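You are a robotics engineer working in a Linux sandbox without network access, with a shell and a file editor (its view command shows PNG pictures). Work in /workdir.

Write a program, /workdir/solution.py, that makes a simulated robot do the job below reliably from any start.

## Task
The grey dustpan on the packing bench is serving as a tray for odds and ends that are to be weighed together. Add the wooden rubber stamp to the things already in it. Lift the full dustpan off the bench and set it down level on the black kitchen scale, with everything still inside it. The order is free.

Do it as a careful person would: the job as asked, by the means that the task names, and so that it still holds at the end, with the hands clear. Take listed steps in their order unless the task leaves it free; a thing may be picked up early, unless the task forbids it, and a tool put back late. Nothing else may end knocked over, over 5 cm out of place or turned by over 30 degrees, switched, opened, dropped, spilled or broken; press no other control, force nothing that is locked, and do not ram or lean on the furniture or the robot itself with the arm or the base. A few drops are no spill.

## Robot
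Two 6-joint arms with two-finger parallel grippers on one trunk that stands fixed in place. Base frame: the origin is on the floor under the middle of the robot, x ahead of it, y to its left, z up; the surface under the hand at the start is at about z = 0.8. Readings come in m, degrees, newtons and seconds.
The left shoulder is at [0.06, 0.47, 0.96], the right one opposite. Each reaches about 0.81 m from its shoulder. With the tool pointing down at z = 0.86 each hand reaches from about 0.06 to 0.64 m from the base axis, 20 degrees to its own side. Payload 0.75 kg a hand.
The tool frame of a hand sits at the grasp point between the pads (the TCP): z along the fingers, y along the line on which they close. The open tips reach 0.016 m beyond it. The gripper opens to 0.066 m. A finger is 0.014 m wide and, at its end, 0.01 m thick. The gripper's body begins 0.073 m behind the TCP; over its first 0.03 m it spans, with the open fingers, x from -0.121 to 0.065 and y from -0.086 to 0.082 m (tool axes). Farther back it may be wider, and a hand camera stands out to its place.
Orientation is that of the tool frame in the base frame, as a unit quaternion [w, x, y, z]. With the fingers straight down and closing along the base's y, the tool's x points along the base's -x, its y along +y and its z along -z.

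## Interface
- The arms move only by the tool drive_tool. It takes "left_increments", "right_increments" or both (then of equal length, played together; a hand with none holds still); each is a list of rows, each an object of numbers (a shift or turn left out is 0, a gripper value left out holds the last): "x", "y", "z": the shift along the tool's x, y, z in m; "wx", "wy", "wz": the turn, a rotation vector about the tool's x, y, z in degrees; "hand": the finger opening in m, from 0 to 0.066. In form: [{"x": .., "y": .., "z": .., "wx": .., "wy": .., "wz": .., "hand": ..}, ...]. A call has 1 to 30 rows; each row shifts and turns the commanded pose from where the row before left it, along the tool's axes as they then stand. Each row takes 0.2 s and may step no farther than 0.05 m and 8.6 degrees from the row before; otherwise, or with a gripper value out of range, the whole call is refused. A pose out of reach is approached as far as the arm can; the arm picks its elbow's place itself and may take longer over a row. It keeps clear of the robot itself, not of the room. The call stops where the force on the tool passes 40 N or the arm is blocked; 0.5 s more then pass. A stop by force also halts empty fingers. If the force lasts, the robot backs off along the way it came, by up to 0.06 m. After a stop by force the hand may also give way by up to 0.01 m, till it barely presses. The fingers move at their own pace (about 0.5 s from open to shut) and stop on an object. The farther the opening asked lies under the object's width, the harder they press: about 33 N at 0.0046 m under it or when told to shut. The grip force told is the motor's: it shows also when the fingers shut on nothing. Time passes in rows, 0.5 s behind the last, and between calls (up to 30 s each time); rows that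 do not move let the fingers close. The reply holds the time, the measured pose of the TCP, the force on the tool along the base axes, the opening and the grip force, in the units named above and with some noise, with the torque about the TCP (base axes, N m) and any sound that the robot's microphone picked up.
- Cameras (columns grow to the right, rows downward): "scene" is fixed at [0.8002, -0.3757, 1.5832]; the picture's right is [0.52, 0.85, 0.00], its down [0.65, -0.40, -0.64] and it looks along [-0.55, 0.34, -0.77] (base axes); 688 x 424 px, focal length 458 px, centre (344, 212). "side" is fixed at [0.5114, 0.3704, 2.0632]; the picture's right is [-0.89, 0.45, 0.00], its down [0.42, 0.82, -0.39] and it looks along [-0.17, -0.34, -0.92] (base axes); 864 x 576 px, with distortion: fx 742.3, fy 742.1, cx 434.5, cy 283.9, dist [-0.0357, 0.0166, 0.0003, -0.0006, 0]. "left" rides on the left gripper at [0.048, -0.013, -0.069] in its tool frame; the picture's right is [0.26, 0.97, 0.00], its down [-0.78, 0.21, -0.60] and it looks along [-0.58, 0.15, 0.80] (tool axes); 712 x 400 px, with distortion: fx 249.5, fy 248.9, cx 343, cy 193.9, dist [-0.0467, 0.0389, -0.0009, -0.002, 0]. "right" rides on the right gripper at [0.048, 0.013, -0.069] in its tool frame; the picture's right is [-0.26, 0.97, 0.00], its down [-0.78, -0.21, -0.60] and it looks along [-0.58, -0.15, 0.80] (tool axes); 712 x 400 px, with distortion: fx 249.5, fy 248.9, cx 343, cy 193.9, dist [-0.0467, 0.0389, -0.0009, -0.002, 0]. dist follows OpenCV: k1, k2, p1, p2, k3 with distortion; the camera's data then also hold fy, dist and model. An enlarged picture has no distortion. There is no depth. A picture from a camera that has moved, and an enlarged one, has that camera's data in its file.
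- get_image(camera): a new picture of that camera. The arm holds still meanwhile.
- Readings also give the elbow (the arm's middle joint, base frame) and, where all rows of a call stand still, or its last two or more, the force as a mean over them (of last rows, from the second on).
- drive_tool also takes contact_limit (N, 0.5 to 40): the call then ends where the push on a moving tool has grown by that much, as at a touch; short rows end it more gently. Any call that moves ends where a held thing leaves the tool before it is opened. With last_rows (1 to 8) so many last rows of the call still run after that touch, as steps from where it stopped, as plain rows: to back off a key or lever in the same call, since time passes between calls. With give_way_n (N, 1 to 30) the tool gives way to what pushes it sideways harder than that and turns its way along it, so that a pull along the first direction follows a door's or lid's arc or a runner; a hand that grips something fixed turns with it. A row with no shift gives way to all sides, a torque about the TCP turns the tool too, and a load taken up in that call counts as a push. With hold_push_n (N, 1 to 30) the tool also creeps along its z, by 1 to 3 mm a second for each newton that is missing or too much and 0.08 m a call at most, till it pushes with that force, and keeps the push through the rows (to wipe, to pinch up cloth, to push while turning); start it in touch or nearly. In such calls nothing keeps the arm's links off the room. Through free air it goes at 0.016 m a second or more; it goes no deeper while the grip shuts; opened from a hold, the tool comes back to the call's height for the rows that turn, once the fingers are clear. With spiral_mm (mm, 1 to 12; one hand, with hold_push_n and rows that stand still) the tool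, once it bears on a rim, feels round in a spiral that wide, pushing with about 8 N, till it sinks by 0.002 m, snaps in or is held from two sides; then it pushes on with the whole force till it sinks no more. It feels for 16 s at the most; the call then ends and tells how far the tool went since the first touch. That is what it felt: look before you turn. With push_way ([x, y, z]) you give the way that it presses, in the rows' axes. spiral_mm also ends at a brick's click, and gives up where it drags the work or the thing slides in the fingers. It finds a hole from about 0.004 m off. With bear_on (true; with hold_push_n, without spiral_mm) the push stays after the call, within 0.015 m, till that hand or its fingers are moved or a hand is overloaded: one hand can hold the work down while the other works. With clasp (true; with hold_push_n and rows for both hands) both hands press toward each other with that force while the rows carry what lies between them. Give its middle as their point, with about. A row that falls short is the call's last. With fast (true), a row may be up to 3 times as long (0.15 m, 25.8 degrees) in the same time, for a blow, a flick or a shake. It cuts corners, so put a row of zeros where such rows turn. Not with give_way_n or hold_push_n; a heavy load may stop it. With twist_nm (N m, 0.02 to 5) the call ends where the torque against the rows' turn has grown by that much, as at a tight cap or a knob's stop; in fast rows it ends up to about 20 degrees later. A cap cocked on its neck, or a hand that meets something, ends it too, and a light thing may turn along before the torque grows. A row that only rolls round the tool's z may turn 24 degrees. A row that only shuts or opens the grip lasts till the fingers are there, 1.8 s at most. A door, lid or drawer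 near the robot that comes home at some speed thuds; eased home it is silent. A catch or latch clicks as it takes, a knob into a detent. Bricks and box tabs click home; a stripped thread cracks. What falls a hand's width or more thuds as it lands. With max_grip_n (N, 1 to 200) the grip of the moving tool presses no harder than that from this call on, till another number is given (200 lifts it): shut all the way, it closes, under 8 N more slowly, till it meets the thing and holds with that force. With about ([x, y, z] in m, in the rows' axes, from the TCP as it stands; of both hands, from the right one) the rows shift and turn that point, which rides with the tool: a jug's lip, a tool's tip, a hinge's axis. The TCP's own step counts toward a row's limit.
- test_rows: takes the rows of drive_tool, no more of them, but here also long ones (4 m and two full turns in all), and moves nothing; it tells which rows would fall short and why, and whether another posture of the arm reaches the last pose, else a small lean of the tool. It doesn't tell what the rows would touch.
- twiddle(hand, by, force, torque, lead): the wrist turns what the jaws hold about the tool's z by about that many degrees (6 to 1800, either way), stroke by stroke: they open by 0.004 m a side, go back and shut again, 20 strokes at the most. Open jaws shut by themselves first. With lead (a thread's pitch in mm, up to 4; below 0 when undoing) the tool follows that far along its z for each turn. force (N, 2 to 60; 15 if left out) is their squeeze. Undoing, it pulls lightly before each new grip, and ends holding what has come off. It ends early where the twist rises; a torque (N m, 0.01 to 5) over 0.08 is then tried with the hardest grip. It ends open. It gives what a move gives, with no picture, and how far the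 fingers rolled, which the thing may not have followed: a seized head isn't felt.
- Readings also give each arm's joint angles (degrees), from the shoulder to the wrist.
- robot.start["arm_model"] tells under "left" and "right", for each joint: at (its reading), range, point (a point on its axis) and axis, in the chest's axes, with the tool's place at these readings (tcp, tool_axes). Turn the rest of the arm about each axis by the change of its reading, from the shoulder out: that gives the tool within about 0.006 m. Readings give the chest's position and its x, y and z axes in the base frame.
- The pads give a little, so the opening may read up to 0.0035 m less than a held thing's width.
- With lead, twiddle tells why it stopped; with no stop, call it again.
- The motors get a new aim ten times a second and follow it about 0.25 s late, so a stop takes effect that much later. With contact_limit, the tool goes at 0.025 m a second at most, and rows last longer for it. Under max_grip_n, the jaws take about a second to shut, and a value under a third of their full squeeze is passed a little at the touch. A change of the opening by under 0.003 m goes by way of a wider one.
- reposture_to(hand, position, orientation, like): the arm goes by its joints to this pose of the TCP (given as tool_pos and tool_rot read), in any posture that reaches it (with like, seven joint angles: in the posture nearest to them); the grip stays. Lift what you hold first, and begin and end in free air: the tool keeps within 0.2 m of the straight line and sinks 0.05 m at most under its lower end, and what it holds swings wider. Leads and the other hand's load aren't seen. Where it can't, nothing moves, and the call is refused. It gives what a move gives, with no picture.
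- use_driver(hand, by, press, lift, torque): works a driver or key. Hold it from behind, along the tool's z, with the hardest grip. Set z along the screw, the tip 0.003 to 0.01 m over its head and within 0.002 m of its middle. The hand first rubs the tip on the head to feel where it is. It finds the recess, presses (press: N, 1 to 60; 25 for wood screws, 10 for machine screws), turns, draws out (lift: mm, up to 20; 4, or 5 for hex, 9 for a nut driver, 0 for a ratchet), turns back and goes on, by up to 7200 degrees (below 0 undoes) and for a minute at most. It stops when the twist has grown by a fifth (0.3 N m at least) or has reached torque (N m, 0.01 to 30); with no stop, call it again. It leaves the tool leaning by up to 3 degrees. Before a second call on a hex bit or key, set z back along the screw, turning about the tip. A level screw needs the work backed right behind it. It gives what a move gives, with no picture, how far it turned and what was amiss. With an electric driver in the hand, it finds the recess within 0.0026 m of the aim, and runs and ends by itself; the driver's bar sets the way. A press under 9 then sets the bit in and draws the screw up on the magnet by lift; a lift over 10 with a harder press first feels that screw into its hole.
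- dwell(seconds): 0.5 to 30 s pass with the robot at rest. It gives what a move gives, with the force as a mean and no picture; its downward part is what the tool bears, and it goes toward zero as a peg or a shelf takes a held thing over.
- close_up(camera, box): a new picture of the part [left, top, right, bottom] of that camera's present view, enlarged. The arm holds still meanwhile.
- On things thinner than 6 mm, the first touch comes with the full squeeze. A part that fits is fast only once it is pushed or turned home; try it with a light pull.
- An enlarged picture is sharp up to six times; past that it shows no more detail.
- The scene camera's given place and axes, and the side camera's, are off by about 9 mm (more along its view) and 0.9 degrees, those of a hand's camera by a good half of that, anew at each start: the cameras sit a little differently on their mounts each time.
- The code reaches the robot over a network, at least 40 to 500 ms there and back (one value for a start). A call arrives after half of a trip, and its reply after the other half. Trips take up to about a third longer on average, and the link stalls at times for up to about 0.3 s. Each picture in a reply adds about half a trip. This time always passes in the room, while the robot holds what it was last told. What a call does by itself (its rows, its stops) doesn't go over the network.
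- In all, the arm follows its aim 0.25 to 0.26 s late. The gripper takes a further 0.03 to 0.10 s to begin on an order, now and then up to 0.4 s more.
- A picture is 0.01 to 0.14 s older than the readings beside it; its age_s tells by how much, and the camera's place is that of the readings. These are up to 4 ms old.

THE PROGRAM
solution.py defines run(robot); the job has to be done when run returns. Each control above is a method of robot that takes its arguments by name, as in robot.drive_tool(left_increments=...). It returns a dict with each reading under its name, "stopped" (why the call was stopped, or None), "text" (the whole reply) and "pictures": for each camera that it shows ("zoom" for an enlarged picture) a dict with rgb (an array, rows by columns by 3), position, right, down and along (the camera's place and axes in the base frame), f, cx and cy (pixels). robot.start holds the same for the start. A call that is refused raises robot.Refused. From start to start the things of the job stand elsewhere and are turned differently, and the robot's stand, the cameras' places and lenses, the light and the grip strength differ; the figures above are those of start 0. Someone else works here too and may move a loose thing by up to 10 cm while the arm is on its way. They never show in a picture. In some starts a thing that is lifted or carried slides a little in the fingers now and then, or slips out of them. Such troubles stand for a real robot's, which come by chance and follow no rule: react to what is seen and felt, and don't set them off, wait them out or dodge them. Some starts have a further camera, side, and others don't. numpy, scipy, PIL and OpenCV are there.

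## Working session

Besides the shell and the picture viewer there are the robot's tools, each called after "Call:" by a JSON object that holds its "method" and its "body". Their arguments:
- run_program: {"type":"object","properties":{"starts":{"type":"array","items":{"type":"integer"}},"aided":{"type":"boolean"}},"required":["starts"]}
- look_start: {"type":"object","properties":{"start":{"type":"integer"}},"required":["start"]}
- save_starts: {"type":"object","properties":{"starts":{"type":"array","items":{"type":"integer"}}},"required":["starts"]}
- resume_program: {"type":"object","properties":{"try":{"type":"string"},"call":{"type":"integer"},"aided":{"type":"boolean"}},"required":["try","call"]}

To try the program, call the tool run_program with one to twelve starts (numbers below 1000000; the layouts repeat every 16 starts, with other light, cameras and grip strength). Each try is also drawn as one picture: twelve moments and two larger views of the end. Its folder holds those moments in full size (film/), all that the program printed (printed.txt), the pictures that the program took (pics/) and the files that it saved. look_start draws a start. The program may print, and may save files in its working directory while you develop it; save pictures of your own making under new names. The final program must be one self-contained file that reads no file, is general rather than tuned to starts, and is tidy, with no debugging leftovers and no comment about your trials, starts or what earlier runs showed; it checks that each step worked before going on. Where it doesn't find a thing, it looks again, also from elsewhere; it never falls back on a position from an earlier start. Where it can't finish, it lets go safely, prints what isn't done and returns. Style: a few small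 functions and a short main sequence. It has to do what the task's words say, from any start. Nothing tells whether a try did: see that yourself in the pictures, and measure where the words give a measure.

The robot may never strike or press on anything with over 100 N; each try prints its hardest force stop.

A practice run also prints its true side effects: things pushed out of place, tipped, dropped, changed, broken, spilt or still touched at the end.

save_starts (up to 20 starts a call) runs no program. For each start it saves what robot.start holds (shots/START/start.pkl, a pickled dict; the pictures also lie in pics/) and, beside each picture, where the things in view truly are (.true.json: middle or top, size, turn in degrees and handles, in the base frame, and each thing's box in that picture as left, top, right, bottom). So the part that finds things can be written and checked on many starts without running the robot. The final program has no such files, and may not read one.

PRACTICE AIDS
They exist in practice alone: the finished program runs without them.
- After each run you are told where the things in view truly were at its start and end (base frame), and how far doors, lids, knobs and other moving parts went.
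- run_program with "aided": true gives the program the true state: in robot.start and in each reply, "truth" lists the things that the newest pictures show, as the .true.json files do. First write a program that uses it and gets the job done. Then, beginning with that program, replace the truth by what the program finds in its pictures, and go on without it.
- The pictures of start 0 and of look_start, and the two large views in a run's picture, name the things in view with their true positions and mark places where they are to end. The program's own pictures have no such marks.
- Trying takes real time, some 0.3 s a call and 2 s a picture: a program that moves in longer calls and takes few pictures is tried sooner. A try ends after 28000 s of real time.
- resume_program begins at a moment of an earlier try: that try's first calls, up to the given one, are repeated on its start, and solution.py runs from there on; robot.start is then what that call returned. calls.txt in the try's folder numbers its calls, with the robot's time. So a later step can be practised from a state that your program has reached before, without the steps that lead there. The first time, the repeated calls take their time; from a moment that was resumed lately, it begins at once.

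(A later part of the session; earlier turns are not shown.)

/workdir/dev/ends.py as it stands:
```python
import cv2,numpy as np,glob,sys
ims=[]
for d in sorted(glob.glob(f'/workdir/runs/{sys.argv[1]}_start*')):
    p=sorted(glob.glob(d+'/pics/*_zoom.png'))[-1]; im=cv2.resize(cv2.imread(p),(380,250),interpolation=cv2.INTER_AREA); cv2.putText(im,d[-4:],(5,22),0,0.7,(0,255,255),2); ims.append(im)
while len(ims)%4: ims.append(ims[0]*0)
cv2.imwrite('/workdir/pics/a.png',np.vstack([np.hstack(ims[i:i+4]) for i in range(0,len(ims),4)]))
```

Call:
{"method": "run_program", "body": {"starts": [2071,2072,2073,2074,2075,2076,2077,2078,2079,2080,2081,2082]}}

```text
start 2071: the program ran to its end; ended at 186 s after 130 calls; force stops 0; side effects: none; picture: runs/045_start2071/film.png
truly, at the start (base frame, m): rubber stamp middle [0.437, -0.103, 0.839], turned 53.0 degrees; dustpan top [0.4, 0.137, 0.805], turned 0.0 degrees; dustpan middle [0.362, 0.137, 0.832], turned 0.0 degrees; kitchen scale pan top [0.375, -0.282, 0.824], turned 0.0 degrees; kitchen scale middle [0.375, -0.3, 0.812], turned 0.0 degrees; marker pen middle [0.425, 0.087, 0.813], turned -90.0 degrees; empty tape core middle [0.4, 0.197, 0.828], turned -90.0 degrees; kitchen scale tare button middle [0.453, -0.406, 0.825], slid to -0.0 (shut 0.0, open 0.002); this way up label middle [0.548, -0.153, 0.801], turned -90.0 degrees; packing slip middle [0.56, -0.312, 0.8]; fragile label middle [0.548, -0.047, 0.801], turned -90.0 degrees; label backing sheet middle [0.585, -0.1, 0.8], turned -90.0 degrees; checked label middle [0.621, -0.153, 0.801], turned -90.0 degrees; packing slip middle [0.56, -0.475, 0.8]; heavy label middle [0.621, -0.047, 0.801], turned -90.0 degrees
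truly, at the end (base frame, m): rubber stamp middle [0.363, -0.296, 0.867], turned 84.0 degrees; dustpan top [0.379, -0.26, 0.829], turned 1.0 degrees; dustpan middle [0.342, -0.26, 0.856], turned 1.0 degrees; kitchen scale pan top [0.375, -0.282, 0.824], turned 0.0 degrees; marker pen middle [0.396, -0.31, 0.836], turned -89.0 degrees; kitchen scale tare button middle [0.453, -0.406, 0.825], slid to -0.0 (shut 0.0, open 0.002); kitchen scale middle [0.375, -0.3, 0.812], turned 0.0 degrees; empty tape core middle [0.377, -0.2, 0.852], turned -89.0 degrees
truly, parts that move: kitchen scale tare button slides from 0 (shut) to 2 (open) mm: -0 at the start, -0 to -0 on the way, -0 at the end; top desk pedestal drawer slides from 0 (shut) to 455 (open) mm: 0 at the start, 0 to 0 on the way, 0 at the end
Done: the dustpan is on the scale, with the stamp and its other things in it.

start 2072: the program ran to its end; ended at 184 s after 134 calls; force stops 0; side effects: none; picture: runs/045_start2072/film.png
truly, at the start (base frame, m): rubber stamp middle [0.476, -0.095, 0.839], turned -12.0 degrees; dustpan top [0.4, 0.137, 0.805], turned 0.0 degrees; dustpan middle [0.362, 0.137, 0.832], turned 0.0 degrees; kitchen scale pan top [0.375, -0.282, 0.824], turned 0.0 degrees; empty tape core middle [0.4, 0.198, 0.828], turned -90.0 degrees; kitchen scale middle [0.375, -0.3, 0.812], turned 0.0 degrees; marker pen middle [0.425, 0.087, 0.813], turned -90.0 degrees; this way up label middle [0.548, -0.153, 0.801], turned -90.0 degrees; kitchen scale tare button middle [0.453, -0.406, 0.825], slid to -0.0 (shut 0.0, open 0.002); packing slip middle [0.56, -0.312, 0.8]; fragile label middle [0.548, -0.047, 0.801], turned -90.0 degrees; label backing sheet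 middle [0.585, -0.1, 0.8], turned -90.0 degrees; checked label middle [0.621, -0.153, 0.801], turned -90.0 degrees; heavy label middle [0.621, -0.047, 0.801], turned -90.0 degrees; sponge middle [0.57, 0.34, 0.816]; packing slip middle [0.56, -0.475, 0.8]
truly, at the end (base frame, m): rubber stamp middle [0.35, -0.28, 0.866], turned 79.0 degrees; dustpan top [0.375, -0.254, 0.829], turned -1.0 degrees; dustpan middle [0.337, -0.254, 0.856], turned -1.0 degrees; kitchen scale pan top [0.375, -0.282, 0.824], turned 0.0 degrees; marker pen middle [0.397, -0.306, 0.837], turned -92.0 degrees; kitchen scale tare button middle [0.453, -0.406, 0.825], slid to -0.0 (shut 0.0, open 0.002); kitchen scale middle [0.375, -0.3, 0.812], turned 0.0 degrees; empty tape core middle [0.376, -0.194, 0.852], turned -91.0 degrees
truly, parts that move: kitchen scale tare button slides from 0 (shut) to 2 (open) mm: -0 at the start, -0 to -0 on the way, -0 at the end
Done: the dustpan is on the scale, with the stamp and its other things in it.

start 2073: the program ran to its end; ended at 264 s after 172 calls; force stops 0; side effects: none; picture: runs/045_start2073/film.png
truly, at the start (base frame, m): rubber stamp middle [0.459, -0.071, 0.839], turned -13.0 degrees; dustpan top [0.45, 0.137, 0.805], turned 0.0 degrees; dustpan middle [0.412, 0.137, 0.832], turned 0.0 degrees; kitchen scale pan top [0.425, -0.282, 0.824], turned 0.0 degrees; kitchen scale middle [0.425, -0.3, 0.812], turned 0.0 degrees; empty tape core middle [0.45, 0.197, 0.828], turned -90.0 degrees; marker pen middle [0.475, 0.087, 0.813], turned -90.0 degrees; this way up label middle [0.598, -0.153, 0.801], turned -90.0 degrees; kitchen scale tare button middle [0.503, -0.406, 0.825], slid to -0.0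 (shut 0.0, open 0.002); fragile label middle [0.598, -0.047, 0.801], turned -90.0 degrees; packing slip middle [0.61, -0.312, 0.8]; label backing sheet middle [0.635, -0.1, 0.8], turned -90.0 degrees; checked label middle [0.671, -0.153, 0.801], turned -90.0 degrees; heavy label middle [0.671, -0.047, 0.801], turned -90.0 degrees; sponge middle [0.62, 0.34, 0.816]; packing slip middle [0.61, -0.475, 0.8]
truly, at the end (base frame, m): rubber stamp middle [0.414, -0.297, 0.867], turned 87.0 degrees; dustpan top [0.427, -0.258, 0.829], turned 0.0 degrees; dustpan middle [0.389, -0.257, 0.856], turned 0.0 degrees; kitchen scale pan top [0.425, -0.282, 0.824], turned 0.0 degrees; marker pen middle [0.443, -0.309, 0.836], turned -91.0 degrees; kitchen scale middle [0.425, -0.3, 0.812], turned 0.0 degrees; kitchen scale tare button middle [0.503, -0.406, 0.825], slid to -0.0 (shut 0.0, open 0.002); empty tape core middle [0.427, -0.197, 0.852], turned -90.0 degrees
truly, parts that move: kitchen scale tare button slides from 0 (shut) to 2 (open) mm: -0 at the start, -0 to -0 on the way, -0 at the end; top desk pedestal drawer slides from 0 (shut) to 455 (open) mm: 0 at the start, 0 to 0 on the way, 0 at the end
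Looking again, since the dustpan slid in the fingers.
Done: the dustpan is on the scale, with the stamp and its other things in it.

start 2074: the program ran to its end; ended at 146 s after 101 calls; force stops 0; side effects: none; picture: runs/045_start2074/film.png
truly, at the start (base frame, m): rubber stamp middle [0.472, -0.15, 0.839], turned 140.0 degrees; dustpan top [0.4, 0.087, 0.805], turned 0.0 degrees; dustpan middle [0.362, 0.087, 0.832], turned 0.0 degrees; kitchen scale pan top [0.375, -0.332, 0.824], turned 0.0 degrees; marker pen middle [0.425, 0.037, 0.813], turned -90.0 degrees; empty tape core middle [0.4, 0.148, 0.828], turned -90.0 degrees; fragile label middle [0.548, -0.097, 0.801], turned -90.0 degrees; kitchen scale middle [0.375, -0.35, 0.812], turned 0.0 degrees; heavy label middle [0.621, -0.097, 0.801], turned -90.0 degrees; label backing sheet middle [0.585, -0.15, 0.8], turned -90.0 degrees; sponge middle [0.57, 0.29, 0.816]; this way up label middle [0.548, -0.203, 0.801], turned -90.0 degrees; spare tape roll middle [0.705, 0.06, 0.824], turned -90.0 degrees; checked label middle [0.621, -0.203, 0.801], turned -90.0 degrees; kitchen scale tare button middle [0.453, -0.456, 0.825], slid to -0.0 (shut 0.0, open 0.002)
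truly, at the end (base frame, m): rubber stamp middle [0.352, -0.333, 0.867], turned 92.0 degrees; dustpan top [0.371, -0.308, 0.829], turned -1.0 degrees; dustpan middle [0.333, -0.307, 0.856], turned -1.0 degrees; kitchen scale pan top [0.375, -0.332, 0.824], turned 0.0 degrees; marker pen middle [0.396, -0.358, 0.837], turned -91.0 degrees; kitchen scale middle [0.375, -0.35, 0.812], turned 0.0 degrees; kitchen scale tare button middle [0.453, -0.456, 0.825], slid to -0.0 (shut 0.0, open 0.002); empty tape core middle [0.371, -0.248, 0.852], turned -92.0 degrees
truly, parts that move: kitchen scale tare button slides from 0 (shut) to 2 (open) mm: -0 at the start, -0 to -0 on the way, -0 at the end
Done: the dustpan is on the scale, with the stamp and its other things in it.

start 2075: the program ran to its end; ended at 191 s after 134 calls; force stops 0; side effects: none; picture: runs/045_start2075/film.png
truly, at the start (base frame, m): rubber stamp middle [0.368, -0.072, 0.839], turned 9.0 degrees; dustpan top [0.4, 0.187, 0.805], turned 0.0 degrees; dustpan middle [0.362, 0.187, 0.832], turned 0.0 degrees; kitchen scale pan top [0.375, -0.232, 0.824], turned 0.0 degrees; kitchen scale middle [0.375, -0.25, 0.812], turned 0.0 degrees; this way up label middle [0.548, -0.103, 0.801], turned -90.0 degrees; marker pen middle [0.425, 0.137, 0.813], turned -90.0 degrees; kitchen scale tare button middle [0.453, -0.356, 0.825], slid to -0.0 (shut 0.0, open 0.002); empty tape core middle [0.4, 0.247, 0.828], turned -90.0 degrees; fragile label middle [0.548, 0.003, 0.801], turned -90.0 degrees; packing slip middle [0.56, -0.262, 0.8]; label backing sheet middle [0.585, -0.05, 0.8], turned -90.0 degrees; checked label middle [0.621, -0.103, 0.801], turned -90.0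 degrees; heavy label middle [0.621, 0.003, 0.801], turned -90.0 degrees; packing slip middle [0.56, -0.425, 0.8]
truly, at the end (base frame, m): rubber stamp middle [0.353, -0.254, 0.867], turned 88.0 degrees; dustpan top [0.375, -0.217, 0.829], turned 2.0 degrees; dustpan middle [0.337, -0.219, 0.856], turned 2.0 degrees; kitchen scale pan top [0.375, -0.232, 0.824], turned 0.0 degrees; kitchen scale tare button middle [0.453, -0.356, 0.825], slid to -0.0 (shut 0.0, open 0.002); marker pen middle [0.429, -0.265, 0.837], turned -86.0 degrees; kitchen scale middle [0.375, -0.25, 0.812], turned 0.0 degrees; empty tape core middle [0.371, -0.157, 0.852], turned -89.0 degrees
truly, parts that move: kitchen scale tare button slides from 0 (shut) to 2 (open) mm: -0 at the start, -0 to -0 on the way, -0 at the end
Done: the dustpan is on the scale, with the stamp and its other things in it.

start 2076: the program ran to its end; ended at 192 s after 128 calls; force stops 0; side effects: none; picture: runs/045_start2076/film.png
truly, at the start (base frame, m): rubber stamp middle [0.481, -0.05, 0.839], turned -86.0 degrees; dustpan top [0.4, 0.137, 0.805], turned 0.0 degrees; dustpan middle [0.362, 0.137, 0.832], turned 0.0 degrees; kitchen scale pan top [0.375, -0.282, 0.824], turned 0.0 degrees; empty tape core middle [0.4, 0.197, 0.828], turned -90.0 degrees; marker pen middle [0.425, 0.087, 0.813], turned -90.0 degrees; kitchen scale middle [0.375, -0.3, 0.812], turned 0.0 degrees; this way up label middle [0.548, -0.153, 0.801], turned -90.0 degrees; kitchen scale tare button middle [0.453, -0.406, 0.825], slid to -0.0 (shut 0.0, open 0.002); fragile label middle [0.548, -0.047, 0.801], turned -90.0 degrees; label backing sheet middle [0.585, -0.1, 0.8], turned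 -90.0 degrees; packing slip middle [0.56, -0.312, 0.8]; sponge middle [0.57, 0.34, 0.816]; checked label middle [0.621, -0.153, 0.801], turned -90.0 degrees; heavy label middle [0.621, -0.047, 0.801], turned -90.0 degrees; spare tape roll middle [0.705, 0.11, 0.824], turned -90.0 degrees
truly, at the end (base frame, m): rubber stamp middle [0.37, -0.306, 0.867], turned -86.0 degrees; dustpan top [0.379, -0.26, 0.829], turned 0.0 degrees; dustpan middle [0.341, -0.26, 0.856], turned 0.0 degrees; kitchen scale pan top [0.375, -0.282, 0.824], turned 0.0 degrees; marker pen middle [0.402, -0.312, 0.837], turned -91.0 degrees; kitchen scale tare button middle [0.453, -0.406, 0.825], slid to -0.0 (shut 0.0, open 0.002); kitchen scale middle [0.375, -0.3, 0.812], turned 0.0 degrees; empty tape core middle [0.379, -0.201, 0.852], turned -91.0 degrees
truly, parts that move: kitchen scale tare button slides from 0 (shut) to 2 (open) mm: -0 at the start, -0 to -0 on the way, -0 at the end
Done: the dustpan is on the scale, with the stamp and its other things in it.

start 2077: the program ran to its end; ended at 217 s after 129 calls; force stops 0; side effects: none; picture: runs/045_start2077/film.png
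truly, at the start (base frame, m): rubber stamp middle [0.468, -0.076, 0.839], turned 114.0 degrees; dustpan top [0.4, 0.137, 0.805], turned 0.0 degrees; dustpan middle [0.362, 0.137, 0.832], turned 0.0 degrees; kitchen scale pan top [0.375, -0.282, 0.824], turned 0.0 degrees; marker pen middle [0.425, 0.087, 0.813], turned -90.0 degrees; empty tape core middle [0.4, 0.197, 0.828], turned -90.0 degrees; kitchen scale middle [0.375, -0.3, 0.812], turned 0.0 degrees; this way up label middle [0.548, -0.153, 0.801], turned -90.0 degrees; fragile label middle [0.548, -0.047, 0.801], turned -90.0 degrees; kitchen scale tare button middle [0.453, -0.406, 0.825], slid to -0.0 (shut 0.0, open 0.002); label backing sheet middle [0.585, -0.1, 0.8], turned -90.0 degrees; packing slip middle [0.56, -0.312, 0.8]; checked label middle [0.621, -0.153, 0.801], turned -90.0 degrees; heavy label middle [0.621, -0.047, 0.801], turned -90.0 degrees; sponge middle [0.57, 0.34, 0.816]; spare tape roll middle [0.705, 0.11, 0.824], turned -90.0 degrees
truly, at the end (base frame, m): rubber stamp middle [0.361, -0.296, 0.867], turned 84.0 degrees; dustpan top [0.374, -0.256, 0.829], turned 1.0 degrees; dustpan middle [0.336, -0.257, 0.856], turned 1.0 degrees; kitchen scale pan top [0.375, -0.282, 0.824], turned 0.0 degrees; marker pen middle [0.391, -0.306, 0.836], turned -89.0 degrees; kitchen scale tare button middle [0.453, -0.406, 0.825], slid to -0.0 (shut 0.0, open 0.002); kitchen scale middle [0.375, -0.3, 0.812], turned 0.0 degrees; empty tape core middle [0.373, -0.196, 0.852], turned -89.0 degrees
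truly, parts that move: kitchen scale tare button slides from 0 (shut) to 2 (open) mm: -0 at the start, -0 to -0 on the way, -0 at the end
Done: the dustpan is on the scale, with the stamp and its other things in it.

start 2078: the program ran to its end; ended at 358 s after 214 calls; force stops 0; side effects: none; picture: runs/045_start2078/film.png
truly, at the start (base frame, m): rubber stamp middle [0.427, -0.045, 0.839], turned -162.0 degrees; dustpan top [0.4, 0.137, 0.805], turned 0.0 degrees; dustpan middle [0.362, 0.137, 0.832], turned 0.0 degrees; kitchen scale pan top [0.375, -0.282, 0.824], turned 0.0 degrees; empty tape core middle [0.4, 0.197, 0.828], turned -90.0 degrees; marker pen middle [0.425, 0.087, 0.813], turned -90.0 degrees; kitchen scale middle [0.375, -0.3, 0.812], turned 0.0 degrees; kitchen scale tare button middle [0.453, -0.406, 0.825], slid to -0.0 (shut 0.0, open 0.002); fragile label middle [0.548, -0.047, 0.801], turned -90.0 degrees; this way up label middle [0.548, -0.153, 0.801], turned -90.0 degrees; packing slip middle [0.56, -0.312, 0.8]; label backing sheet middle [0.585, -0.1, 0.8], turned -90.0 degrees; checked label middle [0.621, -0.153, 0.801], turned -90.0 degrees; heavy label middle [0.621, -0.047, 0.801], turned -90.0 degrees; sponge middle [0.57, 0.34, 0.816]; spare tape roll middle [0.705, 0.11, 0.824], turned -90.0 degrees
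truly, at the end (base frame, m): rubber stamp middle [0.355, -0.25, 0.866], turned -89.0 degrees; dustpan top [0.379, -0.257, 0.829], turned -1.0 degrees; dustpan middle [0.341, -0.257, 0.856], turned -1.0 degrees; kitchen scale pan top [0.375, -0.282, 0.824], turned 0.0 degrees; marker pen middle [0.395, -0.292, 0.836], turned -90.0 degrees; kitchen scale tare button middle [0.453, -0.406, 0.825], slid to -0.0 (shut 0.0, open 0.002); kitchen scale middle [0.375, -0.3, 0.812], turned 0.0 degrees; empty tape core middle [0.383, -0.18, 0.852], turned -91.0 degrees
truly, parts that move: kitchen scale tare button slides from 0 (shut) to 2 (open) mm: -0 at the start, -0 to -0 on the way, -0 at the end
Looking again, since the dustpan slid in the fingers.
Looking again, since the dustpan slid in the fingers.
Looking again, since the dustpan slid in the fingers.
Done: the dustpan is on the scale, with the stamp and its other things in it.

start 2079: the program ran to its end; ended at 197 s after 141 calls; force stops 0; side effects: none; picture: runs/045_start2079/film.png
truly, at the start (base frame, m): rubber stamp middle [0.428, -0.045, 0.839], turned -38.0 degrees; dustpan top [0.4, 0.187, 0.805], turned 0.0 degrees; dustpan middle [0.362, 0.187, 0.832], turned 0.0 degrees; kitchen scale pan top [0.375, -0.232, 0.824], turned 0.0 degrees; marker pen middle [0.425, 0.137, 0.813], turned -90.0 degrees; empty tape core middle [0.4, 0.248, 0.828], turned -90.0 degrees; kitchen scale middle [0.375, -0.25, 0.812], turned 0.0 degrees; this way up label middle [0.548, -0.103, 0.801], turned -90.0 degrees; fragile label middle [0.548, 0.003, 0.801], turned -90.0 degrees; kitchen scale tare button middle [0.453, -0.356, 0.825], slid to -0.0 (shut 0.0, open 0.002); label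 backing sheet middle [0.585, -0.05, 0.8], turned -90.0 degrees; packing slip middle [0.56, -0.262, 0.8]; checked label middle [0.621, -0.103, 0.801], turned -90.0 degrees; heavy label middle [0.621, 0.003, 0.801], turned -90.0 degrees; sponge middle [0.57, 0.39, 0.816]; spare tape roll middle [0.705, 0.16, 0.824], turned -90.0 degrees
truly, at the end (base frame, m): rubber stamp middle [0.382, -0.21, 0.867], turned -95.0 degrees; dustpan top [0.376, -0.211, 0.829], turned 0.0 degrees; dustpan middle [0.338, -0.211, 0.856], turned 0.0 degrees; kitchen scale pan top [0.375, -0.232, 0.824], turned 0.0 degrees; kitchen scale tare button middle [0.453, -0.356, 0.825], slid to -0.0 (shut 0.0, open 0.002); marker pen middle [0.401, -0.261, 0.837], turned -94.0 degrees; kitchen scale middle [0.375, -0.25, 0.812], turned 0.0 degrees
truly, parts that move: kitchen scale tare button slides from 0 (shut) to 2 (open) mm: -0 at the start, -0 to -0 on the way, -0 at the end
Done: the dustpan is on the scale, with the stamp and its other things in it.

start 2080: the program ran to its end; ended at 183 s after 128 calls; force stops 0; side effects: none; picture: runs/045_start2080/film.png
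truly, at the start (base frame, m): rubber stamp middle [0.363, -0.114, 0.839], turned -146.0 degrees; dustpan top [0.4, 0.137, 0.805], turned 0.0 degrees; dustpan middle [0.362, 0.137, 0.832], turned 0.0 degrees; kitchen scale pan top [0.375, -0.282, 0.824], turned 0.0 degrees; marker pen middle [0.425, 0.087, 0.813], turned -90.0 degrees; empty tape core middle [0.4, 0.198, 0.828], turned -90.0 degrees; kitchen scale middle [0.375, -0.3, 0.812], turned 0.0 degrees; fragile label middle [0.548, -0.047, 0.801], turned -90.0 degrees; this way up label middle [0.548, -0.153, 0.801], turned -90.0 degrees; kitchen scale tare button middle [0.453, -0.406, 0.825], slid to -0.0 (shut 0.0, open 0.002); label backing sheet middle [0.585, -0.1, 0.8], turned -90.0 degrees; heavy label middle [0.621, -0.047, 0.801], turned -90.0 degrees; packing slip middle [0.56, -0.312, 0.8]; sponge middle [0.57, 0.34, 0.816]; checked label middle [0.621, -0.153, 0.801], turned -90.0 degrees; spare tape roll middle [0.705, 0.11, 0.824], turned -90.0 degrees
truly, at the end (base frame, m): rubber stamp middle [0.349, -0.3, 0.866], turned -85.0 degrees; dustpan top [0.377, -0.255, 0.829], turned 0.0 degrees; dustpan middle [0.339, -0.255, 0.856], turned 0.0 degrees; kitchen scale pan top [0.375, -0.282, 0.824], turned 0.0 degrees; marker pen middle [0.393, -0.303, 0.836], turned -90.0 degrees; kitchen scale tare button middle [0.453, -0.406, 0.825], slid to -0.0 (shut 0.0, open 0.002); kitchen scale middle [0.375, -0.3, 0.812], turned 0.0 degrees; empty tape core middle [0.375, -0.193, 0.852], turned -88.0 degrees
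truly, parts that move: kitchen scale tare button slides from 0 (shut) to 2 (open) mm: -0 at the start, -0 to -0 on the way, -0 at the end
Done: the dustpan is on the scale, with the stamp and its other things in it.

start 2081: the program ran to its end; ended at 195 s after 131 calls; force stops 0; side effects: none; picture: runs/045_start2081/film.png
truly, at the start (base frame, m): rubber stamp middle [0.459, -0.114, 0.839], turned 12.0 degrees; dustpan top [0.4, 0.137, 0.805], turned 0.0 degrees; dustpan middle [0.362, 0.137, 0.832], turned 0.0 degrees; kitchen scale pan top [0.375, -0.282, 0.824], turned 0.0 degrees; empty tape core middle [0.4, 0.197, 0.828], turned -90.0 degrees; marker pen middle [0.425, 0.087, 0.813], turned -90.0 degrees; kitchen scale middle [0.375, -0.3, 0.812], turned 0.0 degrees; fragile label middle [0.548, -0.047, 0.801], turned -90.0 degrees; sponge middle [0.57, 0.34, 0.816]; kitchen scale tare button middle [0.453, -0.406, 0.825], slid to -0.0 (shut 0.0, open 0.002); heavy label middle [0.621, -0.047, 0.801], turned -90.0 degrees; label backing sheet middle [0.585, -0.1, 0.8], turned -90.0 degrees; this way up label middle [0.548, -0.153, 0.801], turned -90.0 degrees; spare tape roll middle [0.705, 0.11, 0.824], turned -90.0 degrees; packing slip middle [0.56, -0.312, 0.8]
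truly, at the end (base frame, m): rubber stamp middle [0.357, -0.291, 0.867], turned 88.0 degrees; dustpan top [0.377, -0.258, 0.829], turned -2.0 degrees; dustpan middle [0.34, -0.256, 0.856], turned -2.0 degrees; kitchen scale pan top [0.375, -0.282, 0.824], turned 0.0 degrees; marker pen middle [0.401, -0.308, 0.837], turned -91.0 degrees; kitchen scale tare button middle [0.453, -0.406, 0.825], slid to -0.0 (shut 0.0, open 0.002); kitchen scale middle [0.375, -0.3, 0.812], turned 0.0 degrees; empty tape core middle [0.379, -0.197, 0.852], turned -92.0 degrees
truly, parts that move: kitchen scale tare button slides from 0 (shut) to 2 (open) mm: -0 at the start, -0 to -0 on the way, -0 at the end
Done: the dustpan is on the scale, with the stamp and its other things in it.

start 2082: the program ran to its end; ended at 195 s after 136 calls; force stops 0; side effects: none; picture: runs/045_start2082/film.png
truly, at the start (base frame, m): rubber stamp middle [0.421, -0.145, 0.839], turned -156.0 degrees; dustpan top [0.45, 0.087, 0.805], turned 0.0 degrees; dustpan middle [0.412, 0.087, 0.832], turned 0.0 degrees; kitchen scale pan top [0.425, -0.332, 0.824], turned 0.0 degrees; empty tape core middle [0.45, 0.148, 0.828], turned -90.0 degrees; kitchen scale middle [0.425, -0.35, 0.812], turned 0.0 degrees; marker pen middle [0.475, 0.037, 0.813], turned -90.0 degrees; kitchen scale tare button middle [0.503, -0.456, 0.825], slid to -0.0 (shut 0.0, open 0.002); packing slip middle [0.61, -0.362, 0.8]; this way up label middle [0.598, -0.203, 0.801], turned -90.0 degrees; label backing sheet middle [0.635, -0.15, 0.8], turned -90.0 degrees; checked label middle [0.671, -0.203, 0.801], turned -90.0 degrees; packing slip middle [0.61, -0.525, 0.8]; fragile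 label middle [0.598, -0.097, 0.801], turned -90.0 degrees; sponge middle [0.62, 0.29, 0.816]; heavy label middle [0.671, -0.097, 0.801], turned -90.0 degrees
truly, at the end (base frame, m): rubber stamp middle [0.398, -0.333, 0.866], turned -95.0 degrees; dustpan top [0.423, -0.305, 0.829], turned -1.0 degrees; dustpan middle [0.385, -0.304, 0.856], turned -1.0 degrees; kitchen scale pan top [0.425, -0.332, 0.824], turned 0.0 degrees; marker pen middle [0.446, -0.356, 0.837], turned -92.0 degrees; kitchen scale middle [0.425, -0.35, 0.812], turned 0.0 degrees; empty tape core middle [0.424, -0.245, 0.852], turned -92.0 degrees; kitchen scale tare button middle [0.503, -0.456, 0.825], slid to -0.0 (shut 0.0, open 0.002)
truly, parts that move: kitchen scale tare button slides from 0 (shut) to 2 (open) mm: -0 at the start, -0 to -0 on the way, -0 at the end; top desk pedestal drawer slides from 0 (shut) to 455 (open) mm: 0 at the start, 0 to 0 on the way, 0 at the end
Done: the dustpan is on the scale, with the stamp and its other things in it.
```

```bash
cd /workdir; python3 dev/ends.py 045
```

```text
(no output)
```

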